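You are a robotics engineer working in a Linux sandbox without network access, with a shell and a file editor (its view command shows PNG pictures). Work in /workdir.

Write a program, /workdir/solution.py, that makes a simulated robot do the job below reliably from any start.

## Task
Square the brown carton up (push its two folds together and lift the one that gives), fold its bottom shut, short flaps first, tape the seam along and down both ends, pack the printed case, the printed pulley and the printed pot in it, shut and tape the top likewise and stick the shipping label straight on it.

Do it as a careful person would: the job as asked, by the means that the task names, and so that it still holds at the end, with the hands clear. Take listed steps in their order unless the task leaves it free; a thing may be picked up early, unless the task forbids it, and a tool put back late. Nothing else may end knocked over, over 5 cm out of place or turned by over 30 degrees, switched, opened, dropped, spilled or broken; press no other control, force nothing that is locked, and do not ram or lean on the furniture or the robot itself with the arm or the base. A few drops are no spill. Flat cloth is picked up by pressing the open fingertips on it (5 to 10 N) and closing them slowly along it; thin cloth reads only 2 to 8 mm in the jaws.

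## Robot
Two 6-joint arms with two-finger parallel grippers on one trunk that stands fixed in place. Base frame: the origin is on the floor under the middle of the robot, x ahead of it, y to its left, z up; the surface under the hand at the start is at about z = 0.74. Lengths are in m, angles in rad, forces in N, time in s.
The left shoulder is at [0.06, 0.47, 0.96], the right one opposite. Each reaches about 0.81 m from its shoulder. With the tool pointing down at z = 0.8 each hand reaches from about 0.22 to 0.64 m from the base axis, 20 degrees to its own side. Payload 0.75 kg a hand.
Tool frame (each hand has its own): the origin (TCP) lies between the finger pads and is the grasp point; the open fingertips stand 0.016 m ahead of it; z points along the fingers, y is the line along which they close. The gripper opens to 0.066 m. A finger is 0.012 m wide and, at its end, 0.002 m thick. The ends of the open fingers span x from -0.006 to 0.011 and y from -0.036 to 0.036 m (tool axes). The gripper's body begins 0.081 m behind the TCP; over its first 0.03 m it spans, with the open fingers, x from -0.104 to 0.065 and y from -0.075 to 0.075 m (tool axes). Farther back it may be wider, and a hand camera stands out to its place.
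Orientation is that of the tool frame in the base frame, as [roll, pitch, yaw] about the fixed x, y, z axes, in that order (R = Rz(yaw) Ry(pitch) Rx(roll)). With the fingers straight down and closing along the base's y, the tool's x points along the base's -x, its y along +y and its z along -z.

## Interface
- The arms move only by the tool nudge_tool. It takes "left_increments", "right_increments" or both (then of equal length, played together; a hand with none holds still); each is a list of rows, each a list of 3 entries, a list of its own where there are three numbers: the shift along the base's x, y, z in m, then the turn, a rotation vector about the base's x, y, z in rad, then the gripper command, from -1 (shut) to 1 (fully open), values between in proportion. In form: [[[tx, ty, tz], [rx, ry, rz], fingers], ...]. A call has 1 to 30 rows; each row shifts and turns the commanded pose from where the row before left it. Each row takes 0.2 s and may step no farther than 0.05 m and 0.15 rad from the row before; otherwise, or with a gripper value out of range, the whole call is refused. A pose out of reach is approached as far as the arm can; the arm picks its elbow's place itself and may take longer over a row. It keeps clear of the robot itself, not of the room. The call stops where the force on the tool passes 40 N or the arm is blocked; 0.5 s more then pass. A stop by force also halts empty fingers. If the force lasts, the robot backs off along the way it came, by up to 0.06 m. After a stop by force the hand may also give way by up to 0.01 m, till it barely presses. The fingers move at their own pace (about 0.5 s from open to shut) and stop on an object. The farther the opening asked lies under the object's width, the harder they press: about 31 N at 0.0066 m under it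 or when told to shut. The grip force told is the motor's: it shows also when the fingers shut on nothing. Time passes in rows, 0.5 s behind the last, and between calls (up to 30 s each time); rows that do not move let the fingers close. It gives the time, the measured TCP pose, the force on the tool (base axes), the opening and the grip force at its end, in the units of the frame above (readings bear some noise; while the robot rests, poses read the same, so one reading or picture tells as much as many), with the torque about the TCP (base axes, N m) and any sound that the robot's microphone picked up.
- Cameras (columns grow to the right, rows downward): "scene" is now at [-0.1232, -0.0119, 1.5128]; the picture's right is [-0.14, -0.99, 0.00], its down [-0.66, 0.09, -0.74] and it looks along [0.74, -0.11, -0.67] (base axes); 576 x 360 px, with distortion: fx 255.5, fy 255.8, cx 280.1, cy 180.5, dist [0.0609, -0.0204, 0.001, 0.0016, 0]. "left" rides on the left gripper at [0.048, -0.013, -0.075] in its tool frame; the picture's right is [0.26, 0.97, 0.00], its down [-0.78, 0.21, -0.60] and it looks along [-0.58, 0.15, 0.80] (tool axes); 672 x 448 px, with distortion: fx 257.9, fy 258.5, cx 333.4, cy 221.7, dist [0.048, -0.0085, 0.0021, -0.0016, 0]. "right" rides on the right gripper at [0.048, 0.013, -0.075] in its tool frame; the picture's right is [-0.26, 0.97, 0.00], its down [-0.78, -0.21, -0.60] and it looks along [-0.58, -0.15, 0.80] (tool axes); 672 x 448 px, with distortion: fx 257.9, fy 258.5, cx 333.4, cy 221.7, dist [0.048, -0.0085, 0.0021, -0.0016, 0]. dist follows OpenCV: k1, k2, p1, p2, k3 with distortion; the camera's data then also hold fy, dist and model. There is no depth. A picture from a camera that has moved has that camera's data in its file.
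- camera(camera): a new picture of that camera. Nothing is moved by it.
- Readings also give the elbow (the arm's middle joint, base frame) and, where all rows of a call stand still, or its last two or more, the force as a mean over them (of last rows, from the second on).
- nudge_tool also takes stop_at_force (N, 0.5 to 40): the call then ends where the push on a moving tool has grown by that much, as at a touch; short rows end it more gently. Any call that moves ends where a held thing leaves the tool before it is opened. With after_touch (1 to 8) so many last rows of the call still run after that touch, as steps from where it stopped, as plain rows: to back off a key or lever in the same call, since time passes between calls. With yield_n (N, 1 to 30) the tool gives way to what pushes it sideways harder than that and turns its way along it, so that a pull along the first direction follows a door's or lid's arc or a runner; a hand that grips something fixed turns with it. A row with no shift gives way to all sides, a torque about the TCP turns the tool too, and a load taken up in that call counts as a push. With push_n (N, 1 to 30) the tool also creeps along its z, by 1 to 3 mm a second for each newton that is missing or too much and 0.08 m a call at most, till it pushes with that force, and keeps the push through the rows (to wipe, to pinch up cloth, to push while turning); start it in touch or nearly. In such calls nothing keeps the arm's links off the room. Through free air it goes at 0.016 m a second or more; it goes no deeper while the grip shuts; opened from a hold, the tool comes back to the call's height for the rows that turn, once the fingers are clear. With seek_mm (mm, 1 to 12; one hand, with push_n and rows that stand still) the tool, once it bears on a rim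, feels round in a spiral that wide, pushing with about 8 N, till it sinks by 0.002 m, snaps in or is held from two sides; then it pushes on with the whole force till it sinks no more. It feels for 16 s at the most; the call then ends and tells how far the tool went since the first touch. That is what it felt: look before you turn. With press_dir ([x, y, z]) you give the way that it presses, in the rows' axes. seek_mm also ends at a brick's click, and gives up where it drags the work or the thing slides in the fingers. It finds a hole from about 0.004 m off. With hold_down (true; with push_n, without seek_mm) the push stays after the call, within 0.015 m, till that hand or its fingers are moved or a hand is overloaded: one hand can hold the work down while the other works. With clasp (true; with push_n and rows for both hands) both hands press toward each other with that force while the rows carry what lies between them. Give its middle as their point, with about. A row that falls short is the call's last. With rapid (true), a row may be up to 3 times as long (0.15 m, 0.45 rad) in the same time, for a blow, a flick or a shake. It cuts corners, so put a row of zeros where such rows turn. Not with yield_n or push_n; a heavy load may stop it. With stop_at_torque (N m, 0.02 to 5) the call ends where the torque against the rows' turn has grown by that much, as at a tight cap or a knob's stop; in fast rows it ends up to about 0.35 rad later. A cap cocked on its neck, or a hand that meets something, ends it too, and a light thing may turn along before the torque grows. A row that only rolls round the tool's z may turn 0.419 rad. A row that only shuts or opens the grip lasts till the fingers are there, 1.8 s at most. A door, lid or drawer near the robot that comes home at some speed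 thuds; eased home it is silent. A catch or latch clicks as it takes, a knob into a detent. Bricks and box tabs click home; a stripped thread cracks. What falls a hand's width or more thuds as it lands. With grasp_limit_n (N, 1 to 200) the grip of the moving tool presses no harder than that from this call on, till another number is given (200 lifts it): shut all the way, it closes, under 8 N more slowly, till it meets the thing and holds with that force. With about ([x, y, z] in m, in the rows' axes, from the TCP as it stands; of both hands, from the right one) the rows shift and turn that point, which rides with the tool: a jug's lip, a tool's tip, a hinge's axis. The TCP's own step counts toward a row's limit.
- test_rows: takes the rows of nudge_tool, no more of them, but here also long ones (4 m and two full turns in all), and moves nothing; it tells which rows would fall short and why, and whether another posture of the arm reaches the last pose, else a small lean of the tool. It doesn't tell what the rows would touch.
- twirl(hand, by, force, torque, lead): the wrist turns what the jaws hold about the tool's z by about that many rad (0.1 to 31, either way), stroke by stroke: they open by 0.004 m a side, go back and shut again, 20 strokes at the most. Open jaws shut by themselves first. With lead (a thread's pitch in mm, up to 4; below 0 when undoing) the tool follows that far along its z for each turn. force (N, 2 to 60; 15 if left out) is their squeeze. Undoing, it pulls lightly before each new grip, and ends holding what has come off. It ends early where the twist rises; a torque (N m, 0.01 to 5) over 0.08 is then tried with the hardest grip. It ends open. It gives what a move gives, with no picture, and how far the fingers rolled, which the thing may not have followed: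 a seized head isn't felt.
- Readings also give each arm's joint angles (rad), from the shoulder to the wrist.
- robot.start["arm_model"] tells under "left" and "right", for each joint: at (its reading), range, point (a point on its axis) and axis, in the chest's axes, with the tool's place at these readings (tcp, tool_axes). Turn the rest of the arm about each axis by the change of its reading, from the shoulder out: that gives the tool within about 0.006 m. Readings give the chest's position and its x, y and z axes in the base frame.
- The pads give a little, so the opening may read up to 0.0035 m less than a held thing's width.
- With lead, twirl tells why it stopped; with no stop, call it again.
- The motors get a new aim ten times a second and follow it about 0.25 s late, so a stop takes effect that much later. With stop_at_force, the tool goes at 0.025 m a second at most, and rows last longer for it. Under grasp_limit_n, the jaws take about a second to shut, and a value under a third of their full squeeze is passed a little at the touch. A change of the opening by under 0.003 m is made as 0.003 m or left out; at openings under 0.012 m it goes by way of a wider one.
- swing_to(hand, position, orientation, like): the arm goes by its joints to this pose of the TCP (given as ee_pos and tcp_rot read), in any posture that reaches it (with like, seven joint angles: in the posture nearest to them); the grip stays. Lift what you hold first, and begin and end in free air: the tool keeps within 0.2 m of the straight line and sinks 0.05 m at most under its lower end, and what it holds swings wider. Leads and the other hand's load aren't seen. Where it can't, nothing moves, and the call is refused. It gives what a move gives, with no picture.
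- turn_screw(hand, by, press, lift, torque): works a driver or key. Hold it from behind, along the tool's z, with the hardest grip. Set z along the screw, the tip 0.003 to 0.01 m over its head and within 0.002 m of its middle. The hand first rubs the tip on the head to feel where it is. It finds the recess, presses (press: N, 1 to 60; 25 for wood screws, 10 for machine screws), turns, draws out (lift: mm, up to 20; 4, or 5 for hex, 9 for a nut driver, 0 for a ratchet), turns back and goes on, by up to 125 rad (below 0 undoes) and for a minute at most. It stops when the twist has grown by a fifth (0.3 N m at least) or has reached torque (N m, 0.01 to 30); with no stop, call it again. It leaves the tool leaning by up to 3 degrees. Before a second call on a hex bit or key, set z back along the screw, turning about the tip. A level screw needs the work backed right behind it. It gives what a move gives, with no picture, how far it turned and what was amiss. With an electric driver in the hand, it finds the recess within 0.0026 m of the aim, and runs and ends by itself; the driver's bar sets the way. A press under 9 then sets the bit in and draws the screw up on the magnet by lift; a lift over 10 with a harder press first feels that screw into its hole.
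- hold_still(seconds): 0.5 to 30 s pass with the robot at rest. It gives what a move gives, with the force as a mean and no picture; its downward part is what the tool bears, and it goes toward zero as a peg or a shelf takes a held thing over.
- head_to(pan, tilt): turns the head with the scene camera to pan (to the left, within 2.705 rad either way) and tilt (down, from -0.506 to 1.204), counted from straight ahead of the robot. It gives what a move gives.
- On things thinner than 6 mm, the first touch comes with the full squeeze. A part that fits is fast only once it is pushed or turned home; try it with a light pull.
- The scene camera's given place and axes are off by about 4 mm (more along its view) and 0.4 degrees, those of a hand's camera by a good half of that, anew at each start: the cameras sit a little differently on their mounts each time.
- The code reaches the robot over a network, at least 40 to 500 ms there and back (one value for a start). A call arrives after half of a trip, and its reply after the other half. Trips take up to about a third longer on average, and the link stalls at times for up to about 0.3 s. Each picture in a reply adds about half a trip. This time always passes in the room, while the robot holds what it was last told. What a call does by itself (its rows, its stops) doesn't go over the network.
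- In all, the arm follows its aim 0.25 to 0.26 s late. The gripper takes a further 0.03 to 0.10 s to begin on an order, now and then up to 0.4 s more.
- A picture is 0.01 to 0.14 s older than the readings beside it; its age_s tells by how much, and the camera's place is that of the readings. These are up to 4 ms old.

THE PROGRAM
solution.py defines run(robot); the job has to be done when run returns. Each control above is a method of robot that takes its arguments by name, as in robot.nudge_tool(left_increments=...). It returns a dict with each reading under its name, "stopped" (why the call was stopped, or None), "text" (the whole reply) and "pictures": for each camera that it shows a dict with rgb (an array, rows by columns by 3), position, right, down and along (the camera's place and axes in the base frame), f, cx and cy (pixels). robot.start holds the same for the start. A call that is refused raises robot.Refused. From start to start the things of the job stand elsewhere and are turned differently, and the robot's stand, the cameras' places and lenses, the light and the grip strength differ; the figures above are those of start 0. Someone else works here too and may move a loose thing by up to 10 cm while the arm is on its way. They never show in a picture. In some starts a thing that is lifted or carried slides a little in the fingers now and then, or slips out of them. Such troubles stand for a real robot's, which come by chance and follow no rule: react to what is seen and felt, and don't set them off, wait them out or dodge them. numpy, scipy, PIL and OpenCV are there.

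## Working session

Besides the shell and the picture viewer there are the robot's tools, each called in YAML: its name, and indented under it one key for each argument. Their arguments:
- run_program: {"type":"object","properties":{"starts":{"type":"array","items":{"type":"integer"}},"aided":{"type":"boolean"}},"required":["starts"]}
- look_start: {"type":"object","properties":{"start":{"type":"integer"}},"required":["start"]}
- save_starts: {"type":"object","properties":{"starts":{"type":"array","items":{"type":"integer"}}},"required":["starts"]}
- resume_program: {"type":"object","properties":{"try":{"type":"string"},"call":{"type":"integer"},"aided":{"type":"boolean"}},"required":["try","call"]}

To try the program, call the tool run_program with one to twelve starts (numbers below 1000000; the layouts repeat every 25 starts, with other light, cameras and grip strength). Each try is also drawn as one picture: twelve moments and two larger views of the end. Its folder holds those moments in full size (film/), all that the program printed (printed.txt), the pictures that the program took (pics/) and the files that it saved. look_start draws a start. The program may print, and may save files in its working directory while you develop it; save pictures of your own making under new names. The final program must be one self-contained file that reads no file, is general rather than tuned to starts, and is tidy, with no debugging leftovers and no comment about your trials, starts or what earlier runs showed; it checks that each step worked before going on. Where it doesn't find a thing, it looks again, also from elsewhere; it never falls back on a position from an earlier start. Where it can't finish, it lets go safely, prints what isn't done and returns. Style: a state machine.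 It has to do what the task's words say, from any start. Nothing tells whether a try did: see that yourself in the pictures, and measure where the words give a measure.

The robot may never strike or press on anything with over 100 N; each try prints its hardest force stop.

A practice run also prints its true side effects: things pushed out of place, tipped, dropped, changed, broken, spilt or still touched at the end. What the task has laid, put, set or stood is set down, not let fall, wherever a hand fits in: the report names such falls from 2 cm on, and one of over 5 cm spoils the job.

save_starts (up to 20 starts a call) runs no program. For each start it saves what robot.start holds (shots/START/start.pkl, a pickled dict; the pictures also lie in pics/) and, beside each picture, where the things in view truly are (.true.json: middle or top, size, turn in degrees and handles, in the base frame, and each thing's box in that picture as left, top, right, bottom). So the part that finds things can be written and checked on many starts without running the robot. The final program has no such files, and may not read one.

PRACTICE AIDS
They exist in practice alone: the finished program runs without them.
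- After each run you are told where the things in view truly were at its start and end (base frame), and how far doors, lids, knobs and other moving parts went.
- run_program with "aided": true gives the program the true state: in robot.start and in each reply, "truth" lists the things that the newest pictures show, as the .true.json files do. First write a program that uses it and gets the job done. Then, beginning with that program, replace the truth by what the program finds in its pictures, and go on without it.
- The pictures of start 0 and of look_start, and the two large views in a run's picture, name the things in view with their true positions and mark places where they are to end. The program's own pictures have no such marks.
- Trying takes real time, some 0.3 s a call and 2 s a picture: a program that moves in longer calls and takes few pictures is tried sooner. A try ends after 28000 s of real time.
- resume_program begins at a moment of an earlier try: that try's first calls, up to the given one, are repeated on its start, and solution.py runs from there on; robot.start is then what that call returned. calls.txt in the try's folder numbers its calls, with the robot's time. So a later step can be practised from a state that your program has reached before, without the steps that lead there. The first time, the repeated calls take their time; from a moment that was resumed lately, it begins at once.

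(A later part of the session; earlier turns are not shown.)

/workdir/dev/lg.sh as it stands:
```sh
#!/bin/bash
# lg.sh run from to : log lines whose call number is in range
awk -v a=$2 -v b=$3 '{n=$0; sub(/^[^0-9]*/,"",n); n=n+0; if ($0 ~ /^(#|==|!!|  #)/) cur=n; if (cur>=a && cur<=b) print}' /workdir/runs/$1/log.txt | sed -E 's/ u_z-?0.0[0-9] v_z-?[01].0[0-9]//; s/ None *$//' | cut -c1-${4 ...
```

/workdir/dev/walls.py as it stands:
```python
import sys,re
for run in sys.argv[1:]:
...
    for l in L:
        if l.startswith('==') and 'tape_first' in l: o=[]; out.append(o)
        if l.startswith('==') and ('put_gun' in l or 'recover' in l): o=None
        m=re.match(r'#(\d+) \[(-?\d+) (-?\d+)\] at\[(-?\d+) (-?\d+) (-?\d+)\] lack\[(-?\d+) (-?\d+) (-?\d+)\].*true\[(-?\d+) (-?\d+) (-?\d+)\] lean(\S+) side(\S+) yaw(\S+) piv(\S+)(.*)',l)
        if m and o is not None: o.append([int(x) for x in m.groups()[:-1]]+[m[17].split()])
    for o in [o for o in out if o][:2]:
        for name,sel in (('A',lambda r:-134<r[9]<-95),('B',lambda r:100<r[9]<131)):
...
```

run_program:
  starts: [17,18,19,20,21,22]
  aided: true

```text
start 17: the program ran to its end; ended at 896 s after 522 calls; force stops 0; side effects: carton front bottom is still touched; picture: runs/117_start17/film.png
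truly, at the start (base frame, m): brown carton middle [0.487, 0.028, 0.742], turned -90.0 degrees; printed case middle [0.452, 0.44, 0.763], turned -142.0 degrees; brown carton inside top [0.442, 0.028, 0.818], turned -90.0 degrees; printed pulley middle [0.503, 0.36, 0.764], turned -148.0 degrees; printed pot middle [0.554, 0.28, 0.769], turned -148.0 degrees; shipping label middle [0.658, -0.211, 0.815], turned -103.0 degrees; brown carton back bottom flap middle [0.398, -0.122, 0.751], turned to 0.0 degrees (shut 90.0, open 0.0); brown carton front bottom flap middle [0.398, 0.028, 0.742], turned to 0.0 degrees (shut 90.0, open 0.0); brown carton left bottom flap middle [0.402, 0.063, 0.748], turned to 0.0 degrees (shut 90.0, open 0.0); brown carton back wall middle [0.487, -0.122, 0.751], turned to 178.0 degrees (shut 90.0, open 0.0); brown carton left wall middle [0.487, 0.063, 0.748], turned to 2.0 degrees (shut 90.0, open 0.0); brown carton back top flap middle [0.576, -0.122, 0.751], turned to 0.0 degrees (shut 90.0, open 0.0); brown carton front top flap middle [0.576, 0.028, 0.742], turned to 0.0 degrees (shut 90.0, open 0.0); brown carton left top flap middle [0.572, 0.063, 0.748], turned to 0.0 degrees (shut 90.0, open 0.0); parts board middle [0.503, 0.36, 0.744], turned -148.0 degrees; label feeder middle [0.683, -0.217, 0.777], turned -103.0 degrees
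truly, at the end (base frame, m): brown carton middle [0.36, -0.135, 0.866], turned -31.0 degrees; printed case middle [0.452, 0.44, 0.763], turned -142.0 degrees; brown carton inside top [0.399, -0.069, 0.911], turned -31.0 degrees; printed pot middle [0.554, 0.28, 0.769], turned -148.0 degrees; shipping label middle [0.658, -0.211, 0.815], turned -103.0 degrees; brown carton left bottom flap middle [0.336, -0.033, 0.91], turned to 94.8 degrees (shut 90.0, open 0.0); brown carton left wall middle [0.304, -0.012, 0.866], turned to 88.5 degrees (shut 90.0, open 0.0); brown carton front bottom flap middle [0.379, -0.102, 0.917], turned to 90.5 degrees (shut 90.0, open 0.0); brown carton back bottom flap middle [0.422, -0.037, 0.917], turned to 90.6 degrees (shut 90.0, open 0.0); brown carton back wall middle [0.441, -0.004, 0.867], turned to 91.5 degrees (shut 90.0, open 0.0); brown carton left top flap middle [0.304, -0.012, 0.781], turned to 0.0 degrees (shut 90.0, open 0.0); brown carton right bottom flap middle [0.464, -0.106, 0.909], turned to 97.0 degrees (shut 90.0, open 0.0); brown carton front top flap middle [0.361, -0.133, 0.778], turned to 3.5 degrees (shut 90.0, open 0.0); brown carton right wall middle [0.497, -0.126, 0.866], turned to 88.5 degrees (shut 90.0, open 0.0)
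truly, parts that move: brown carton back bottom flap turns from 90 (shut) to 0 (open) degrees: 0 at the start, -6.7 to 90.9 on the way, 90.6 at the end; brown carton front bottom flap turns from 90 (shut) to 0 (open) degrees: 0 at the start, -1.7 to 91 on the way, 90.5 at the end; brown carton left bottom flap turns from 90 (shut) to 0 (open) degrees: 0 at the start, 0 to 172 on the way, 94.8 at the end; brown carton back wall turns from 90 (shut) to 0 (open) degrees: 178 at the start, 45 to 178 on the way, 91.5 at the end; brown carton left wall turns from 90 (shut) to 0 (open) degrees: 2 at the start, 2 to 135 on the way, 88.5 at the end; brown carton back top flap turns from 90 (shut) to 0 (open) degrees: 0 at the start, -0.4 to 4.1 on the way, 0.6 at the end; brown carton front top flap turns from 90 (shut) to 0 (open) degrees: 0 at the start, -1.4 to 3.7 on the way, 3.5 at the end; brown carton left top flap turns from 90 (shut) to 0 (open) degrees: 0 at the start, 0 to 0 on the way, 0 at the end
GIVE UP take_gun
END None

start 18: the program ran to its end; ended at 1193 s after 767 calls; force stops 1, the hardest at 41 N; side effects: printed case was let fall 2 cm into its place; picture: runs/117_start18/film.png
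truly, at the start (base frame, m): brown carton middle [0.473, 0.035, 0.742], turned -98.0 degrees; printed case middle [0.451, 0.347, 0.763], turned -51.0 degrees; brown carton inside top [0.429, 0.041, 0.818], turned -98.0 degrees; printed pulley middle [0.53, 0.399, 0.764], turned -57.0 degrees; printed pot middle [0.61, 0.45, 0.769], turned -57.0 degrees; shipping label middle [0.616, -0.19, 0.815], turned -104.0 degrees; brown carton back bottom flap middle [0.363, -0.101, 0.751], turned to 0.0 degrees (shut 90.0, open 0.0); brown carton left bottom flap middle [0.394, 0.081, 0.748], turned to 0.0 degrees (shut 90.0, open 0.0); brown carton front bottom flap middle [0.385, 0.047, 0.742], turned to 0.0 degrees (shut 90.0, open 0.0); brown carton back wall middle [0.451, -0.114, 0.751], turned to 178.0 degrees (shut 90.0, open 0.0); brown carton left wall middle [0.478, 0.069, 0.748], turned to 2.0 degrees (shut 90.0, open 0.0); parts board middle [0.53, 0.399, 0.744], turned -57.0 degrees; brown carton back top flap middle [0.539, -0.126, 0.751], turned to 0.0 degrees (shut 90.0, open 0.0); brown carton left top flap middle [0.562, 0.057, 0.748], turned to 0.0 degrees (shut 90.0, open 0.0); brown carton front top flap middle [0.561, 0.022, 0.742], turned to 0.0 degrees (shut 90.0, open 0.0)
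truly, at the end (base frame, m): brown carton middle [0.439, -0.075, 0.792], turned 151.0 degrees; shipping label middle [0.616, -0.19, 0.815], turned -104.0 degrees; label feeder middle [0.642, -0.196, 0.777], turned -104.0 degrees; brown carton left wall middle [0.571, -0.061, 0.792], turned to 87.4 degrees (shut 90.0, open 0.0); brown carton front top flap middle [0.457, -0.042, 0.843], turned to 90.4 degrees (shut 90.0, open 0.0); red tape gun middle [0.472, -0.381, 0.769], turned -8.0 degrees; brown carton back top flap middle [0.488, 0.029, 0.843], turned to 90.4 degrees (shut 90.0, open 0.0); brown carton right top flap middle [0.409, 0.03, 0.837], turned to 92.8 degrees (shut 90.0, open 0.0); brown carton back wall middle [0.507, 0.062, 0.792], turned to 92.6 degrees (shut 90.0, open 0.0); brown carton right wall middle [0.375, 0.047, 0.792], turned to 87.4 degrees (shut 90.0, open 0.0); leaflet middle [0.846, 0.105, 0.873], turned -94.0 degrees
truly, parts that move: brown carton back bottom flap turns from 90 (shut) to 0 (open) degrees: 0 at the start, -12.5 to 90.4 on the way, 90.1 at the end; brown carton left bottom flap turns from 90 (shut) to 0 (open) degrees: 0 at the start, 0 to 172 on the way, 89.8 at the end; brown carton front bottom flap turns from 90 (shut) to 0 (open) degrees: 0 at the start, -13.1 to 90.5 on the way, 90 at the end; brown carton back wall turns from 90 (shut) to 0 (open) degrees: 178 at the start, 45 to 178 on the way, 92.6 at the end; brown carton left wall turns from 90 (shut) to 0 (open) degrees: 2 at the start, 2 to 135 on the way, 87.4 at the end; brown carton back top flap turns from 90 (shut) to 0 (open) degrees: 0 at the start, -1.4 to 90.4 on the way, 90.4 at the end; brown carton left top flap turns from 90 (shut) to 0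 (open) degrees: 0 at the start, 0 to 172 on the way, 95.2 at the end; brown carton front top flap turns from 90 (shut) to 0 (open) degrees: 0 at the start, -4.6 to 90.5 on the way, 90.4 at the end
!! FAILED 67 open_up the carton is not to be seen as it should be
!! FAILED 137 fold_short an arm was stopped: stopped in row 3 (left hand): the force on the tool passed its limit at 41 N (the readings are from after the stop)
!! FAILED 590 take_gun an arm was stopped: stopped in row 1 (right hand): the held thing left the tool; the commanded pose is now the measured one
!! FAILED 751 take_label the feeder has been moved
!! FAILED 767 take_label the feeder has been moved
GIVE UP recover
END None

start 19: the program ran to its end; ended at 897 s after 517 calls; force stops 0; side effects: carton back bottom is still touched; carton front bottom is still touched; picture: runs/117_start19/film.png
truly, at the start (base frame, m): brown carton middle [0.418, 0.105, 0.742], turned -94.0 degrees; printed case middle [0.49, 0.423, 0.763], turned -115.0 degrees; brown carton inside top [0.374, 0.108, 0.818], turned -94.0 degrees; printed pulley middle [0.571, 0.374, 0.764], turned -121.0 degrees; printed pot middle [0.652, 0.325, 0.769], turned -121.0 degrees; shipping label middle [0.667, -0.184, 0.815], turned -108.0 degrees; brown carton back bottom flap middle [0.32, -0.039, 0.751], turned to 0.0 degrees (shut 90.0, open 0.0); brown carton front bottom flap middle [0.329, 0.111, 0.742], turned to 0.0 degrees (shut 90.0, open 0.0); brown carton back wall middle [0.409, -0.044, 0.751], turned to 178.0 degrees (shut 90.0, open 0.0); brown carton left bottom flap middle [0.335, 0.145, 0.748], turned to 0.0 degrees (shut 90.0, open 0.0); brown carton left wall middle [0.42,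 0.14, 0.748], turned to 2.0 degrees (shut 90.0, open 0.0); brown carton back top flap middle [0.498, -0.05, 0.751], turned to 0.0 degrees (shut 90.0, open 0.0); brown carton front top flap middle [0.507, 0.1, 0.742], turned to 0.0 degrees (shut 90.0, open 0.0); brown carton left top flap middle [0.505, 0.135, 0.748], turned to 0.0 degrees (shut 90.0, open 0.0); parts board middle [0.571, 0.374, 0.744], turned -121.0 degrees; red tape gun middle [0.441, -0.27, 0.769], turned 3.0 degrees
truly, at the end (base frame, m): brown carton middle [0.356, -0.122, 0.866], turned -30.0 degrees; brown carton inside top [0.395, -0.056, 0.911], turned -30.0 degrees; printed pulley middle [0.571, 0.374, 0.764], turned -121.0 degrees; printed pot middle [0.652, 0.325, 0.769], turned -121.0 degrees; shipping label middle [0.667, -0.184, 0.815], turned -108.0 degrees; brown carton left bottom flap middle [0.333, -0.021, 0.91], turned to 95.3 degrees (shut 90.0, open 0.0); brown carton left wall middle [0.301, 0.0, 0.866], turned to 87.7 degrees (shut 90.0, open 0.0); brown carton front bottom flap middle [0.375, -0.089, 0.917], turned to 90.4 degrees (shut 90.0, open 0.0); brown carton back bottom flap middle [0.419, -0.025, 0.917], turned to 90.5 degrees (shut 90.0, open 0.0); brown carton back wall middle [0.439, 0.008, 0.866], turned to 92.3 degrees (shut 90.0, open 0.0); brown carton left top flap middle [0.301, 0.0, 0.781], turned to 0.0 degrees (shut 90.0, open 0.0); brown carton right bottom flap middle [0.462, -0.093, 0.91], turned to 95.4 degrees (shut 90.0, open 0.0); brown carton front top flap middle [0.357, -0.12, 0.778], turned to 3.1 degrees (shut 90.0, open 0.0); brown carton right wall middle [0.494, -0.114, 0.866], turned to 87.7 degrees (shut 90.0, open 0.0); red tape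 gun middle [0.443, -0.27, 0.769], turned 3.0 degrees
truly, parts that move: brown carton back bottom flap turns from 90 (shut) to 0 (open) degrees: 0 at the start, -7 to 90.7 on the way, 90.5 at the end; brown carton front bottom flap turns from 90 (shut) to 0 (open) degrees: 0 at the start, -1.9 to 90.9 on the way, 90.4 at the end; brown carton back wall turns from 90 (shut) to 0 (open) degrees: 178 at the start, 45 to 178 on the way, 92.3 at the end; brown carton left bottom flap turns from 90 (shut) to 0 (open) degrees: 0 at the start, 0 to 172 on the way, 95.3 at the end; brown carton left wall turns from 90 (shut) to 0 (open) degrees: 2 at the start, 2 to 135 on the way, 87.7 at the end; brown carton back top flap turns from 90 (shut) to 0 (open) degrees: 0 at the start, -0.1 to 4.1 on the way, 0.8 at the end; brown carton front top flap turns from 90 (shut) to 0 (open) degrees: 0 at the start, -0.4 to 3.9 on the way, 3.1 at the end; brown carton left top flap turns from 90 (shut) to 0 (open) degrees: 0 at the start, 0 to 0 on the way, 0 at the end
GIVE UP take_gun
END None

start 20: the program ran to its end; ended at 792 s after 511 calls; force stops 0; side effects: carton back bottom is still touched; carton front bottom is still touched; picture: runs/117_start20/film.png
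truly, at the start (base frame, m): brown carton middle [0.434, -0.011, 0.742], turned -108.0 degrees; printed case middle [0.376, 0.247, 0.763], turned -36.0 degrees; brown carton inside top [0.392, 0.003, 0.818], turned -108.0 degrees; printed pulley middle [0.439, 0.317, 0.764], turned -42.0 degrees; printed pot middle [0.502, 0.388, 0.769], turned -42.0 degrees; shipping label middle [0.613, -0.273, 0.815], turned -68.0 degrees; red tape gun middle [0.444, -0.451, 0.769], turned 0.0 degrees; parts board middle [0.439, 0.317, 0.744], turned -42.0 degrees; brown carton left bottom flap middle [0.364, 0.049, 0.748], turned to 0.0 degrees (shut 90.0, open 0.0); brown carton front bottom flap middle [0.35, 0.016, 0.742], turned to 0.0 degrees (shut 90.0, open 0.0); brown carton left wall middle [0.445, 0.022, 0.748], turned to 2.0 degrees (shut 90.0, open 0.0); brown carton left top flap middle [0.526, -0.004, 0.748], turned to 0.0 degrees (shut 90.0, open 0.0); brown carton front top flap middle [0.519, -0.038, 0.742], turned to 0.0 degrees (shut 90.0, open 0.0); brown carton back bottom flap middle [0.304, -0.126, 0.751], turned to 0.0 degrees (shut 90.0, open 0.0)
truly, at the end (base frame, m): brown carton middle [0.346, -0.119, 0.866], turned -30.0 degrees; printed case middle [0.376, 0.247, 0.763], turned -36.0 degrees; brown carton inside top [0.384, -0.053, 0.911], turned -30.0 degrees; shipping label middle [0.613, -0.273, 0.815], turned -68.0 degrees; brown carton left bottom flap middle [0.323, -0.019, 0.911], turned to 93.1 degrees (shut 90.0, open 0.0); brown carton left wall middle [0.29, 0.002, 0.866], turned to 87.5 degrees (shut 90.0, open 0.0); brown carton front bottom flap middle [0.365, -0.086, 0.917], turned to 90.4 degrees (shut 90.0, open 0.0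); brown carton back bottom flap middle [0.409, -0.023, 0.917], turned to 90.4 degrees (shut 90.0, open 0.0); brown carton back wall middle [0.428, 0.01, 0.866], turned to 92.5 degrees (shut 90.0, open 0.0); brown carton left top flap middle [0.291, 0.002, 0.781], turned to -0.0 degrees (shut 90.0, open 0.0); brown carton right bottom flap middle [0.452, -0.09, 0.911], turned to 93.2 degrees (shut 90.0, open 0.0); brown carton front top flap middle [0.347, -0.117, 0.778], turned to 4.0 degrees (shut 90.0, open 0.0); brown carton back top flap middle [0.429, 0.012, 0.778], turned to -2.4 degrees (shut 90.0, open 0.0); brown carton right wall middle [0.484, -0.111, 0.866], turned to 87.5 degrees (shut 90.0, open 0.0); parts board middle [0.439, 0.317, 0.744], turned -42.0 degrees; red tape gun middle [0.444, -0.441, 0.769], turned 11.0 degrees
truly, parts that move: brown carton left bottom flap turns from 90 (shut) to 0 (open) degrees: 0 at the start, 0 to 172 on the way, 93.1 at the end; brown carton front bottom flap turns from 90 (shut) to 0 (open) degrees: 0 at the start, -9 to 90.6 on the way, 90.4 at the end; brown carton left wall turns from 90 (shut) to 0 (open) degrees: 2 at the start, 2 to 135 on the way, 87.5 at the end; brown carton left top flap turns from 90 (shut) to 0 (open) degrees: 0 at the start, 0 to 0 on the way, -0 at the end; brown carton front top flap turns from 90 (shut) to 0 (open) degrees: 0 at the start, -1.3 to 4 on the way, 4 at the end; brown carton back bottom flap turns from 90 (shut) to 0 (open) degrees: 0 at the start, -9.2 to 90.5 on the way, 90.4 at the end; brown carton back top flap turns from 90 (shut) to 0 (open) degrees: 0 at the start, -2.4 to 3.6 on the way, -2.4 at the end; brown carton back wall turns from 90 (shut) to 0 (open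) degrees: 178 at the start, 45 to 178 on the way, 92.5 at the end
GIVE UP take_gun
END None

start 21: the program ran to its end; ended at 832 s after 515 calls; force stops 0; side effects: carton back bottom is still touched; carton front bottom is still touched; picture: runs/117_start21/film.png
truly, at the start (base frame, m): brown carton middle [0.435, -0.027, 0.742], turned -93.0 degrees; printed case middle [0.563, 0.261, 0.763], turned 80.0 degrees; brown carton inside top [0.39, -0.024, 0.818], turned -93.0 degrees; printed pulley middle [0.472, 0.287, 0.764], turned 74.0 degrees; printed pot middle [0.381, 0.314, 0.769], turned 74.0 degrees; shipping label middle [0.612, -0.233, 0.815], turned -101.0 degrees; brown carton back bottom flap middle [0.337, -0.171, 0.751], turned to 0.0 degrees (shut 90.0, open 0.0); brown carton front bottom flap middle [0.346, -0.021, 0.742], turned to 0.0 degrees (shut 90.0, open 0.0); brown carton back wall middle [0.426, -0.176, 0.751], turned to 178.0 degrees (shut 90.0, open 0.0); brown carton left bottom flap middle [0.352, 0.014, 0.748], turned to 0.0 degrees (shut 90.0, open 0.0); brown carton left wall middle [0.437, 0.009, 0.748], turned to 2.0 degrees (shut 90.0, open 0.0); brown carton back top flap middle [0.515, -0.182, 0.751], turned to 0.0 degrees (shut 90.0, open 0.0); brown carton front top flap middle [0.524, -0.032, 0.742], turned to 0.0 degrees (shut 90.0, open 0.0); brown carton left top flap middle [0.522, 0.003, 0.748], turned to 0.0 degrees (shut 90.0, open 0.0); parts board middle [0.472, 0.287, 0.744], turned 74.0 degrees; label feeder middle [0.638, -0.238, 0.777], turned -101.0 degrees
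truly, at the end (base frame, m): brown carton middle [0.342, -0.124, 0.866], turned -31.0 degrees; printed case middle [0.563, 0.261, 0.763], turned 80.0 degrees; brown carton inside top [0.382, -0.059, 0.911], turned -31.0 degrees; printed pot middle [0.381, 0.314, 0.769], turned 74.0 degrees; shipping label middle [0.612, -0.233, 0.815], turned -101.0 degrees; brown carton left bottom flap middle [0.321, -0.023, 0.912], turned to 91.6 degrees (shut 90.0, open 0.0); brown carton left wall middle [0.29, -0.002, 0.866], turned to 87.4 degrees (shut 90.0, open 0.0); brown carton front bottom flap middle [0.362, -0.092, 0.917], turned to 90.3 degrees (shut 90.0, open 0.0); brown carton back bottom flap middle [0.408, -0.029, 0.917], turned to 90.3 degrees (shut 90.0, open 0.0); brown carton back wall middle [0.428, 0.003, 0.866], turned to 92.6 degrees (shut 90.0, open 0.0); brown carton left top flap middle [0.29, -0.002, 0.781], turned to 0.0 degrees (shut 90.0, open 0.0); brown carton right bottom flap middle [0.449, -0.097, 0.912], turned to 91.8 degrees (shut 90.0, open 0.0); brown carton front top flap middle [0.344, -0.122, 0.778], turned to 3.6 degrees (shut 90.0, open 0.0); brown carton back top flap middle [0.429, 0.005, 0.778], turned to -2.1 degrees (shut 90.0, open 0.0); brown carton right wall middle [0.481, -0.119, 0.866], turned to 87.4 degrees (shut 90.0, open 0.0); parts board middle [0.472, 0.287, 0.744], turned 74.0 degrees
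truly, parts that move: brown carton back bottom flap turns from 90 (shut) to 0 (open) degrees: 0 at the start, -7.9 to 90.4 on the way, 90.3 at the end; brown carton front bottom flap turns from 90 (shut) to 0 (open) degrees: 0 at the start, -6.5 to 90.4 on the way, 90.3 at the end; brown carton back wall turns from 90 (shut) to 0 (open) degrees: 178 at the start, 45 to 178 on the way, 92.6 at the end; brown carton left bottom flap turns from 90 (shut) to 0 (open) degrees: 0 at the start, 0 to 172 on the way, 91.6 at the end; brown carton left wall turns from 90 (shut) to 0 (open) degrees: 2 at the start, 2 to 135 on the way, 87.4 at the end; brown carton back top flap turns from 90 (shut) to 0 (open) degrees: 0 at the start, -2.2 to 4.5 on the way, -2.1 at the end; brown carton front top flap turns from 90 (shut) to 0 (open) degrees: 0 at the start, -1.3 to 4.7 on the way, 3.6 at the end; brown carton left top flap turns from 90 (shut) to 0 (open) degrees: 0 at the start, 0 to 0 on the way, 0 at the end
GIVE UP take_gun
END None

start 22: the program ran to its end; ended at 888 s after 544 calls; force stops 0; side effects: printed case was let fall 2 cm into its place; picture: runs/117_start22/film.png
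truly, at the start (base frame, m): brown carton middle [0.471, -0.026, 0.742], turned -113.0 degrees; printed case middle [0.397, 0.406, 0.763], turned -140.0 degrees; brown carton inside top [0.43, -0.009, 0.818], turned -113.0 degrees; printed pulley middle [0.451, 0.328, 0.764], turned -146.0 degrees; printed pot middle [0.504, 0.25, 0.769], turned -146.0 degrees; shipping label middle [0.619, -0.264, 0.815], turned -89.0 degrees; brown carton back bottom flap middle [0.331, -0.13, 0.751], turned to 0.0 degrees (shut 90.0, open 0.0); brown carton front bottom flap middle [0.389, 0.008, 0.742], turned to 0.0 degrees (shut 90.0, open 0.0); brown carton back wall middle [0.413, -0.165, 0.751], turned to 178.0 degrees (shut 90.0, open 0.0); brown carton left bottom flap middle [0.407, 0.039, 0.748], turned to 0.0 degrees (shut 90.0, open 0.0); brown carton left wall middle [0.485, 0.006, 0.748], turned to 2.0 degrees (shut 90.0, open 0.0); parts board middle [0.451, 0.328, 0.744], turned -146.0 degrees; brown carton back top flap middle [0.495, -0.199, 0.751], turned to 0.0 degrees (shut 90.0, open 0.0); brown carton front top flap middle [0.553, -0.061, 0.742], turned to 0.0 degrees (shut 90.0, open 0.0); brown carton left top flap middle [0.563, -0.027, 0.748], turned to 0.0 degrees (shut 90.0, open 0.0); label feeder middle [0.645, -0.264, 0.777], turned -89.0 degrees
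truly, at the end (base frame, m): brown carton middle [0.389, -0.156, 0.792], turned 153.0 degrees; shipping label middle [0.394, -0.105, 0.845], turned -116.0 degrees; red tape gun middle [0.469, -0.432, 0.769], turned -9.0 degrees
truly, parts that move: brown carton back bottom flap turns from 90 (shut) to 0 (open) degrees: 0 at the start, -10.2 to 90.4 on the way, 90 at the end; brown carton front bottom flap turns from 90 (shut) to 0 (open) degrees: 0 at the start, -10.5 to 90.4 on the way, 90 at the end; brown carton back wall turns from 90 (shut) to 0 (open) degrees: 178 at the start, 45 to 178 on the way, 92.5 at the end; brown carton left bottom flap turns from 90 (shut) to 0 (open) degrees: 0 at the start, 0 to 172 on the way, 89.7 at the end; brown carton left wall turns from 90 (shut) to 0 (open) degrees: 2 at the start, 2 to 135 on the way, 87.5 at the end; brown carton back top flap turns from 90 (shut) to 0 (open) degrees: 0 at the start, 0 to 90.4 on the way, 90.2 at the end; brown carton front top flap turns from 90 (shut) to 0 (open) degrees: 0 at the start, -1 to 90.3 on the way, 90.3 at the end; brown carton left top flap turns from 90 (shut) to 0 (open) degrees: 0 at the start, 0 to 172 on the way, 91.2 at the end
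!! FAILED 304 pick_part the pulley is not under the hand
END None
```

```bash
cd /workdir && for s in 17 18 19 20 21 22; do echo "--- $s"; dev/tapes.sh runs/117_start$s; done; cat dev/tapes.sh; cat dev/lt.sh
```

```text
--- 17
17 #236 tape [15 15 15 14 15 15] 0.168 20 [ 14 3 -7 -12 -13 -14] 
17 #371 tape [15 15 15 15] 0.172 20 [ 10 -2 -10 -13] 
17 #504 tape [14 14 13 14] 0.173 19 [ 12 1 -9 -13] 
--- 18
18 #300 tape [13 13 12 13 14 15] 0.17 22 [15 16 13 12 8 -1] 
18 #439 tape [13 14 15 16] 0.171 21 [16 15 15 14] 
18 #735 tape [13 10 11 11 12 6] 0.168 21 [15 16 15 14 14 14] 
--- 19
19 #234 tape [ 9 10 12 11 11 12] 0.167 22 [ 18 11 0 -9 -12 -14] 
19 #365 tape [13 11 12 13] 0.167 17 [ 13 1 -9 -13] 
19 #500 tape [ 9 10 10 11] 0.172 22 [ 17 8 -5 -11] 
--- 20
20 #226 tape [ 9 10 9 10 10 11] 0.177 21 [ 11 0 -9 -12 -14 -14] 
20 #358 tape [ 9 9 9 10] 0.177 20 [ 12 2 -8 -12] 
20 #493 tape [ 9 9 9 11] 0.176 21 [ 10 0 -7 -12] 
--- 21
21 #237 tape [13 13 12 13 12 12] 0.151 20 [ 11 1 -8 -13 -14 -13] 
21 #366 tape [14 12 13 13] 0.154 19 [ 11 3 -7 -12] 
21 #498 tape [13 13 13 14] 0.148 19 [ 13 4 -4 -10] 
--- 22
22 #233 tape [14 14 13 15 15 15] 0.153 21 [15 14 13 12 12 12] 
22 #508 tape [12 13 11 11 10 11] 0.151 22 [14 13 13 13 12 10] 
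for r in "$@"; do grep -h " tape \[" $r/log.txt | sed -E "s/ T:.*//; s/ +/ /g; s/^/${r##*t} /" | head -4; done
#!/bin/bash
/workdir/dev/lg.sh $1 $2 $3 130 | grep -v '>>' | sed -E 's/ +/ /g; s/\[ /[/g; s/lean/L/; s/side/S/; s/yaw/Y/; s/piv/P/; s/ lack\[[^]]*\]//; s/ true/ T/' | awk '{printf "%s%s", $0, (NR%2? " || ":"\n")}'; echo
```

```bash
cd /workdir && for s in 17 19 20 21 22; do echo "--- $s"; python3 dev/walls.py runs/117_start$s | cut -c1-260; done
```

```text
--- 17
17 A P49 w21.7..w21.7 
17 B P49 w21.7..w21.7 
17 A P50 w21.7..w21.9 -133,-40L-2(0.22) -130,-39L-2(0.24) -128,-39L-1(0.25) -127,-39L-1(0.04) -129,-41L0(-0.29) -128,-40L2(-0.43) -129,-40L3(-0.61)* -128,-46L3(-0.84)* -128,-36L3(-0.85)* -127,-21L3(-0.80)* -129,-13L3(-0.78) -129,-3L3(-0.67) -119,6L1(-0.25) -11
17 B P50 w21.7..w21.9 101,11L44(-0.60)* 105,11L45(-0.59) 129,-4L60(0.38) 125,-5L60(0.37) 123,-3L61(0.37) 125,-6L59(0.47) 124,-7L59(0.61) 124,-10L57(0.70)* 117,7L58(0.50) 122,1L57(0.29) 125,-19L57(0.55) 124,-28L57(0.50) 125,-40L57(0.53)
--- 19
19 A P51 w21.7..w21.7 
19 B P51 w21.7..w21.7 
19 A P51 w21.7..w22.0 -130,-42L-1(0.25) -128,-41L-1(0.24) -130,-42L0(0.05) -128,-42L0(-0.18) -128,-42L2(-0.37) -128,-42L3(-0.52)* -129,-47L4(-0.62) -128,-36L3(-0.69) -127,-21L3(-0.73) -130,-15L4(-0.67) -128,-6L4(-0.65) -120,6L3(-0.42) -112,13L1(-0.10) -104,10L
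19 B P51 w21.7..w22.0 104,12L48(-0.70) 130,-5L61(0.22) 127,-6L61(0.37) 126,-5L61(0.37) 124,-5L61(0.45) 124,-6L60(0.47) 124,-7L59(0.61) 125,-12L57(0.68)* 124,-1L57(0.72) 119,5L58(0.18)* 119,4L61(-0.41) 120,4L66(-0.82) 119,4L69(-0.93)
--- 20
20 A P48 w21.7..w21.7 
20 B P48 w21.7..w21.7 
20 A P48 w21.7..w21.7 -132,-41L-1(0.25) -129,-40L-1(0.18) -130,-40L0(0.02) -130,-40L0(-0.17) -128,-40L1(-0.38) -129,-41L3(-0.55)* -129,-48L3(-0.78) -128,-34L3(-0.72)* -128,-24L3(-0.75) -128,-10L4(-0.67) -127,-1L3(-0.60) -121,6L2(-0.27) -113,15L0(-0.10) -102,10
20 B P48 w21.7..w21.7 102,10L46(-0.68) 109,11L46(-0.55) 128,-7L60(0.35) 127,-7L59(0.36) 124,-6L59(0.38) 124,-8L59(0.49) 124,-8L58(0.63) 122,-10L57(0.83)* 123,0L56(0.69) 118,5L58(0.08)* 119,5L61(-0.24) 124,-29L59(0.58) 124,-43L57(0.72)
--- 21
21 A P52 w21.8..w21.8 
21 B P52 w21.8..w21.8 
21 A P52 w21.8..w22.4 -131,-37L-2(0.18) -131,-37L-1(0.17) -130,-36L-1(0.08) -130,-37L0(-0.09) -129,-38L1(-0.26) -129,-38L2(-0.42) -128,-39L3(-0.58) -129,-39L5(-0.67)* -128,-45L5(-0.75)* -130,-36L5(-0.83)* -129,-21L5(-0.83)* -130,-12L6(-0.80) -126,1L5(-0.67) -1
21 B P52 w21.8..w22.4 103,12L48(-0.77) 128,-7L60(0.35) 125,-5L61(0.36) 124,-5L61(0.39) 126,-7L59(0.56) 124,-8L59(0.73) 124,-14L57(0.79)* 124,-7L55(0.96) 124,-13L56(0.74) 124,-22L55(0.73) 124,-30L55(0.76) 125,-42L55(0.82)
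--- 22
22 A P49 w21.7..w21.7 
22 B P49 w21.7..w21.7 
22 A P49 w21.7..w22.0 -132,-37L-1(0.28) -128,-37L-2(0.10) -129,-37L-1(0.08) -130,-36L0(-0.13) -129,-36L1(-0.35) -129,-37L2(-0.49)* -129,-43L2(-0.64) -130,-28L3(-0.74)* -128,-19L3(-0.82)* -129,-11L3(-0.85) -125,2L3(-0.58)* -116,9L1(-0.13) -114,17L0(-0.16) -107,
22 B P49 w21.7..w22.0 107,11L46(-0.63) 129,-5L59(0.22) 129,-5L59(0.29) 127,-9L59(0.30) 125,-9L59(0.36) 124,-8L59(0.52) 124,-8L58(0.62) 124,-12L56(0.74)* 122,1L56(0.68) 120,3L59(0.19)* 119,4L62(-0.23) 123,-37L58(0.71)* 123,-42L56(0.69)*
```

```bash
cd /workdir && grep -n "^==" runs/117_start20/log.txt | head -16; dev/lt.sh 117_start20 178 218
```

```text
3:== #29 t=43 place_flat
5:== #29 t=43 open_up
25:== #61 t=103 stand_up
35:== #80 t=141 place_open
37:== #80 t=141 fold_short
44:== #96 t=173 fold_long
53:== #112 t=200 take_gun
57:== #129 t=236 aim_gun
63:== #134 t=239 tape_first_half
105:== #175 t=279 tape_second_half
133:== #206 t=321 put_gun
135:== #220 t=354 check_tape
139:== #226 t=366 fold_long
148:== #243 t=396 take_gun
152:== #262 t=433 aim_gun
158:== #267 t=436 tape_first_half
#179 [38 12] at[40 -3 11] st-0 T[37 -2 11] L9 S1 Y0 P48 M-0.03 w21.7 || #180 [48 12] at[48 2 11] st-0 T[52 0 10] L17 S1 Y1 P48 rip M-0.24 w21.7
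#181 [58 12] at[56 3 13] st-0 T[67 0 11] L29 S1 Y1 P48 rip M-0.59 w21.7 || #182 [68 12] at[70 1 14] st-0 T[76 -2 11] L43 S1 Y1 P48 rip M-0.94 w22.6
#183 [78 12] at[78 0 13] st-0 T[84 -2 11] L46 S1 Y1 P48 M-0.88 w22.9 || #184 [90 12] at[93 -1 11] st-0 T[96 -3 11] L46 S1 Y1 P48 rip M-0.59 w22.9
#185 [97 12] at[97 1 11] st-0 T[102 -2 10] L46 S1 Y0 P48 M-0.68 w22.9 || #186 [104 12] at[106 0 11] st-0 T[109 -4 11] L46 S1 Y1 P48 M-0.55 w22.9
#187 [111 12] at[123 -4 -6] st-0 T[143 -7 -19] L38 S1 Y-1 P48 M0.34 w21.7 || #188 [146 -14] at[142 5 -9] st0 T[138 0 -2] L58 S-0 Y-1 P48 M0.53 w21.7
#189 [146 -14] at[143 1 -14] st0 T[138 -3 -7] L59 S-0 Y-1 P48 M0.23 w21.7 || #190 [143 -14] at[143 1 -15] st0 T[137 -3 -6] L59 S-0 Y-1 P48 M0.36 w21.7
#191 [140 -14] at[140 2 -19] st0 T[135 -1 -13] L59 S0 Y-0 P48 M0.35 w21.7 || #192 [136 -14] at[136 1 -16] st0 T[132 -2 -10] L59 S-0 Y-1 P48 M0.37 w21.7
#193 [134 -14] at[132 0 -15] st0 T[128 -2 -7] L60 S-0 Y-1 P49 M0.35 w21.7 || #194 [130 -14] at[131 0 -14] st0 T[127 -3 -7] L59 S-0 Y-1 P48 M0.36 w21.7
#195 [128 -14] at[128 -1 -14] st0 T[124 -4 -6] L59 S0 Y-1 P48 M0.38 w21.7 || #196 [125 -14] at[129 0 -15] st0 T[124 -1 -8] L59 S-0 Y-0 P49 M0.49 w21.7
#197 [122 -14] at[128 2 -15] st0 T[124 -2 -8] L58 S-0 Y-0 P48 M0.63 w21.7 || #198 [119 -14] at[125 0 -15] st0 T[122 -5 -10] L57 S-1 Y-1 P48 rip M0.83 w22.0
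#199 [123 -2] at[121 -1 -1] st0 T[123 -5 0] L56 S-1 Y-2 P48 M0.69 w22.1 || #200 [123 -12] at[118 3 1] st0 T[118 -8 5] L58 S-1 Y-3 P45 rip M0.08 w22.0
#201 [123 -22] at[124 4 -5] st0 T[119 -9 5] L61 S0 Y-1 P45 M-0.24 w21.7 || #202 [123 -32] at[128 0 -38] st0 T[124 -18 -29] L59 S1 Y-5 P43 M0.58 w21.8
#203 [123 -42] at[126 -2 -51] st0 T[124 -18 -43] L57 S1 Y-5 P43 M0.72 w21.8 || #204 [150 -42] at[140 -2 -40] st0 T[138 -18 -33] L58 S2 Y-4 P43 M0.36 w21.7
#206 off goal[144 0 52] read[138 4 52] T[143 -12 53] L30 S5 Y-3 P43 C[5 0]y0 M0.28 w21.7 || == #206 t=321 put_gun
```

```bash
cd /workdir && grep -n "^==" runs/117_start21/log.txt | sed -n 8,16p; dev/lt.sh 117_start21 188 228; echo; dev/lt.sh 117_start22 186 222
```

```text
59:== #140 t=274 aim_gun
65:== #145 t=277 tape_first_half
109:== #188 t=322 tape_second_half
136:== #218 t=366 put_gun
138:== #232 t=396 check_tape
142:== #237 t=404 fold_long
151:== #254 t=435 take_gun
155:== #271 t=470 aim_gun
161:== #276 t=473 tape_first_half
#188 sight [0 2 0] -1.62 0.69 || == #188 t=322 tape_second_half
#192 [38 12] at[39 0 10] st-2 T[33 1 10] L10 S-2 Y0 P54 M0.02 w21.8 || #193 [48 12] at[48 -3 10] st-2 T[51 -5 10] L18 S-1 Y3 P53 rip M-0.28 w21.8
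#194 [58 12] at[56 0 11] st-2 T[59 -5 11] L32 S-0 Y3 P52 rip M-0.67 w22.1 || #195 [68 12] at[68 0 11] st-2 T[70 -4 12] L45 S0 Y3 P52 M-1.11 w22.8
#196 [78 12] at[77 2 14] st-2 T[81 -5 11] L47 S1 Y3 P51 rip M-1.15 w22.8 || #197 [90 12] at[94 -1 10] st-2 T[94 -5 12] L48 S-0 Y2 P52 rip M-0.74 w22.8
#198 [97 12] at[99 0 11] st-2 T[98 -4 12] L48 S-0 Y2 P52 M-0.82 w22.8 || #199 [104 12] at[103 0 10] st-2 T[103 -6 12] L48 S1 Y3 P52 M-0.77 w22.8
#200 [111 12] at[124 -4 -2] st-2 T[144 -8 -18] L38 S0 Y2 P53 M0.31 w21.8 || #201 [146 -14] at[143 6 -9] st0 T[135 3 -1] L59 S-1 Y1 P53 M0.55 w21.8
#202 [146 -14] at[143 2 -17] st0 T[136 -3 -9] L60 S-0 Y1 P53 M0.38 w21.8 || #203 [143 -14] at[143 1 -16] st0 T[135 -3 -7] L61 S0 Y1 P53 M0.41 w21.8
#204 [140 -14] at[140 1 -15] st0 T[131 -4 -6] L61 S0 Y1 P52 M0.35 w21.8 || #205 [136 -14] at[136 1 -15] st0 T[128 -4 -7] L60 S0 Y1 P52 M0.35 w21.8
#206 [134 -14] at[133 0 -14] st0 T[125 -4 -5] L61 S0 Y1 P53 M0.36 w21.8 || #207 [130 -14] at[132 1 -14] st0 T[124 -2 -5] L61 S-1 Y1 P53 M0.39 w21.8
#208 [128 -14] at[132 1 -14] st0 T[126 -3 -7] L59 S-1 Y1 P53 M0.56 w21.8 || #209 [125 -14] at[131 1 -14] st0 T[124 -4 -8] L59 S-1 Y1 P53 M0.73 w21.8
#210 [122 -14] at[126 0 -15] st0 T[124 -4 -14] L57 S-2 Y1 P52 rip M0.79 w22.4 || #211 [124 -2] at[124 -1 -4] st0 T[124 -3 -7] L55 S-2 Y1 P53 M0.96 w22.4
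#212 [124 -12] at[124 0 -12] st0 T[124 -2 -13] L56 S-1 Y2 P53 M0.74 w22.4 || #213 [124 -22] at[124 1 -20] st0 T[124 -2 -22] L55 S-1 Y2 P53 M0.73 w22.4
#214 [124 -32] at[123 -1 -28] st0 T[124 -2 -30] L55 S-2 Y1 P53 M0.76 w22.4 || #215 [124 -42] at[124 1 -39] st0 T[125 -2 -42] L55 S-1 Y2 P53 M0.82 w22.4
#216 [151 -42] at[143 -2 -40] st0 T[143 -4 -43] L56 S-1 Y1 P53 M0.40 w22.4 || #218 off goal[144 0 52] read[140 0 51] T[153 -2 45] L27 S-1 Y1 P53 C[-4 2]y0 M0.20 w22.4
== #218 t=366 put_gun || 

#189 [38 12] at[38 0 10] st-1 T[29 2 10] L10 S2 Y0 P49 M0.05 w21.7 || #190 [48 12] at[52 -1 11] st-1 T[49 -1 11] L17 S2 Y0 P49 rip M-0.09 w21.7
#191 [58 12] at[53 0 13] st-1 T[54 -2 12] L30 S2 Y-0 P49 M-0.59 w22.0 || #192 [68 12] at[70 1 12] st-1 T[66 -1 11] L44 S2 Y0 P49 rip M-0.85 w22.9
#193 [78 12] at[79 1 13] st-1 T[76 -2 12] L46 S2 Y0 P49 rip M-0.91 w22.9 || #194 [90 12] at[92 0 11] st-1 T[88 -3 11] L46 S2 Y-0 P49 M-0.67 w22.9
#195 [97 12] at[98 0 11] st-1 T[93 -2 11] L46 S2 Y0 P49 rip M-0.64 w22.9 || #196 [104 12] at[105 0 11] st-1 T[99 -3 11] L47 S2 Y-0 P49 M-0.65 w22.9
#197 [111 12] at[112 -1 11] st-1 T[107 -4 11] L46 S2 Y-1 P48 M-0.63 w22.9 || #198 [118 12] at[131 -5 -5] st-1 T[145 -5 -19] L37 S2 Y-1 P49 M0.39 w21.7
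#199 [146 -14] at[144 6 -8] st0 T[131 6 -1] L58 S0 Y-1 P50 M0.53 w21.7 || #200 [146 -14] at[142 1 -13] st0 T[129 0 -5] L59 S1 Y-1 P49 M0.22 w21.7
#201 [143 -14] at[142 1 -13] st0 T[129 0 -5] L59 S1 Y-1 P49 M0.29 w21.7 || #202 [140 -14] at[140 1 -17] st0 T[127 -1 -9] L59 S1 Y-2 P49 M0.30 w21.7
#203 [136 -14] at[137 1 -16] st0 T[125 -1 -9] L59 S1 Y-2 P49 M0.36 w21.7 || #204 [134 -14] at[137 0 -16] st0 T[124 0 -8] L59 S1 Y-1 P50 M0.52 w21.7
#205 [130 -14] at[136 1 -15] st0 T[124 0 -8] L58 S-0 Y-1 P49 M0.62 w21.7 || #206 [128 -14] at[133 1 -14] st0 T[124 -3 -12] L56 S0 Y-2 P49 rip M0.74 w22.3
#207 [131 -2] at[130 0 -1] st0 T[122 -5 1] L56 S-0 Y-3 P48 M0.68 w22.3 || #208 [131 -12] at[130 5 -2] st0 T[120 -5 3] L59 S0 Y-3 P47 rip M0.19 w22.0
#209 [131 -22] at[134 4 -7] st0 T[119 -5 4] L62 S1 Y-1 P47 M-0.23 w21.7 || #210 [131 -32] at[134 -4 -43] st0 T[123 -10 -37] L58 S1 Y-2 P48 rip M0.71 w22.0
#211 [131 -42] at[132 -2 -46] st0 T[123 -10 -42] L56 S1 Y-3 P47 rip M0.69 w22.0 || #212 [158 -42] at[148 -2 -41] st0 T[138 -8 -37] L57 S1 Y-4 P47 M0.36 w22.0
#214 off goal[144 0 52] read[139 3 52] T[139 -2 51] L29 S3 Y-1 P48 C[5 0]y1 M0.21 w22.0 || == #214 t=335 put_gun
```

```bash
cd /workdir && cat dev/wallpics.py; cat dev/walls.py; python3 dev/walls.py runs/117_start20 runs/117_start22 runs/117_start18 | fold -w 250
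```

```text
exec(open('/workdir/dev/off.py').read())
import re
from PIL import Image
ims=[]
for run in sys.argv[1:]:
    k=0
    for l in open(run+'/log.txt'):
        m=re.match(r'#(\d+) tape \[',l)
        if m and k<2:
            k+=1; n=int(m[1]); j=ckjob(run.split('/')[-1],n); K=j.carton; h,v=loadview(f'{run}/{n:03d}_s.pkl')
            f=sorted(g for g in glob.glob(f'{run}/*_r.pkl') if int(g.split('/')[-1][:-6])<n)
            h,w=loadview(max(f,key=lambda g:int(g.split('/')[-1][:-6])))
            a=w.sample(grid(K.lid+END*K.u-0.035*Z,-Z,K.n,(0.1,0.1),0.001)); b=v.sample(grid(K.lid-END*K.u-0.035*Z,-Z,K.n,(0.1,0.1),0.001))
            im=np.vstack([a,b]).copy()
            for y in (15,33,52,70): im[y,:8]=im[y+100,:8]=255
            cv2.putText(im,run[-2:],(70,12),0,0.4,(255,255,255)); ims.append(im)
Image.fromarray(np.hstack(ims)).save('/tmp/m.png')
import sys,re
for run in sys.argv[1:]:
    L=[re.sub(r'\[ +','[',re.sub(' +',' ',l)) for l in open(run+'/log.txt')]; k=0; o=[]; out=[o]
    for l in L:
        if l.startswith('==') and 'tape_first' in l: o=[]; out.append(o)
        if l.startswith('==') and ('put_gun' in l or 'recover' in l): o=None
        m=re.match(r'#(\d+) \[(-?\d+) (-?\d+)\] at\[(-?\d+) (-?\d+) (-?\d+)\] lack\[(-?\d+) (-?\d+) (-?\d+)\].*true\[(-?\d+) (-?\d+) (-?\d+)\] lean(\S+) side(\S+) yaw(\S+) piv(\S+)(.*)',l)
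        if m and o is not None: o.append([int(x) for x in m.groups()[:-1]]+[m[17].split()])
    for o in [o for o in out if o][:2]:
        for name,sel in (('A',lambda r:-134<r[9]<-95),('B',lambda r:100<r[9]<131)):
            print(run[-2:],name,f'P{o[0][15]} {o[0][16][-1]}..{o[-1][16][-1]}',' '.join(f"{r[9]},{r[11]}L{r[12]}({r[16][-2][1:]})"+''.join('*' if w=='rip' else '!' for w in r[16][:-2]) for r in o if sel(r)))
20 A P48 w21.7..w21.7 
20 B P48 w21.7..w21.7 
20 A P48 w21.7..w21.7 -132,-41L-1(0.25) -129,-40L-1(0.18) -130,-40L0(0.02) -130,-40L0(-0.17) -128,-40L1(-0.38) -129,-41L3(-0.55)* -129,-48L3(-0.78) -128,-34L3(-0.72)* -128,-24L3(-0.75) -128,-10L4(-0.67) -127,-1L3(-0.60) -121,6L2(-0.27) -113,15L0(-0.1
0) -102,10L2(0.28)* -101,10L6(0.39) -99,10L6(0.07)
20 B P48 w21.7..w21.7 102,10L46(-0.68) 109,11L46(-0.55) 128,-7L60(0.35) 127,-7L59(0.36) 124,-6L59(0.38) 124,-8L59(0.49) 124,-8L58(0.63) 122,-10L57(0.83)* 123,0L56(0.69) 118,5L58(0.08)* 119,5L61(-0.24) 124,-29L59(0.58) 124,-43L57(0.72)
22 A P49 w21.7..w21.7 
22 B P49 w21.7..w21.7 
22 A P49 w21.7..w22.0 -132,-37L-1(0.28) -128,-37L-2(0.10) -129,-37L-1(0.08) -130,-36L0(-0.13) -129,-36L1(-0.35) -129,-37L2(-0.49)* -129,-43L2(-0.64) -130,-28L3(-0.74)* -128,-19L3(-0.82)* -129,-11L3(-0.85) -125,2L3(-0.58)* -116,9L1(-0.13) -114,17L0(-0
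.16) -107,11L1(0.26) -107,10L6(0.44) -106,10L6(0.21) -98,11L7(0.19)
22 B P49 w21.7..w22.0 107,11L46(-0.63) 129,-5L59(0.22) 129,-5L59(0.29) 127,-9L59(0.30) 125,-9L59(0.36) 124,-8L59(0.52) 124,-8L58(0.62) 124,-12L56(0.74)* 122,1L56(0.68) 120,3L59(0.19)* 119,4L62(-0.23) 123,-37L58(0.71)* 123,-42L56(0.69)*
18 A P49 w21.8..w23.8 -131,-41L-1(0.26) -129,-41L-1(0.25) -127,-40L-1(0.10) -128,-41L0(-0.04) -130,-41L2(-0.29) -127,-41L3(-0.33) -127,-42L4(-0.42) -129,-43L7(-0.45) -129,-44L7(-0.41)* -129,-49L8(-0.66) -130,-39L8(-0.63) -130,-23L8(-0.75)* -130,-17L8
(-0.75)* -130,-5L8(-0.65) -124,4L7(-0.21) -99,12L0(-0.09) -99,11L1(0.22) -99,11L5(0.44)* -99,10L6(0.08)
18 B P49 w21.8..w23.8 107,11L48(-0.56) 127,-11L57(0.39) 126,-14L57(0.44) 125,-14L57(0.52) 124,-15L56(0.58) 125,-20L54(0.63) 125,-25L52(0.70) 125,-26L52(0.87) 124,-27L51(1.02)* 125,-17L50(1.07) 125,-22L50(0.93) 125,-33L50(1.07) 124,-43L50(1.04) 126,-5
5L49(1.10)
18 A P48 w21.8..w23.8 -133,-36L-1(0.01) -132,-41L-1(0.31) -130,-41L-1(0.20) -129,-40L0(0.17) -129,-41L0(-0.03) -129,-41L1(-0.20) -128,-41L3(-0.35) -129,-41L4(-0.41) -130,-42L6(-0.41) -130,-43L7(-0.46)* -128,-50L7(-0.67) -128,-39L8(-0.71) -129,-21L8(-
0.61) -128,-15L7(-0.56) -128,-6L7(-0.55) -122,3L6(-0.34) -101,15L0(-0.08) -101,10L2(0.24)!* -101,10L6(0.39) -97,10L6(-0.09)
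18 B P48 w21.8..w23.8 107,11L48(-0.73) 111,11L48(-0.50) 130,-15L57(0.25) 128,-16L57(0.30) 124,-15L57(0.28) 124,-15L57(0.37) 124,-17L55(0.48) 125,-22L53(0.65) 125,-25L52(0.79) 125,-28L51(0.95) 126,-29L50(1.07)* 124,-18L50(0.94)* 126,-24L49(0.97) 125,-
33L49(1.02) 125,-45L49(1.12)* 126,-55L49(1.03)
```

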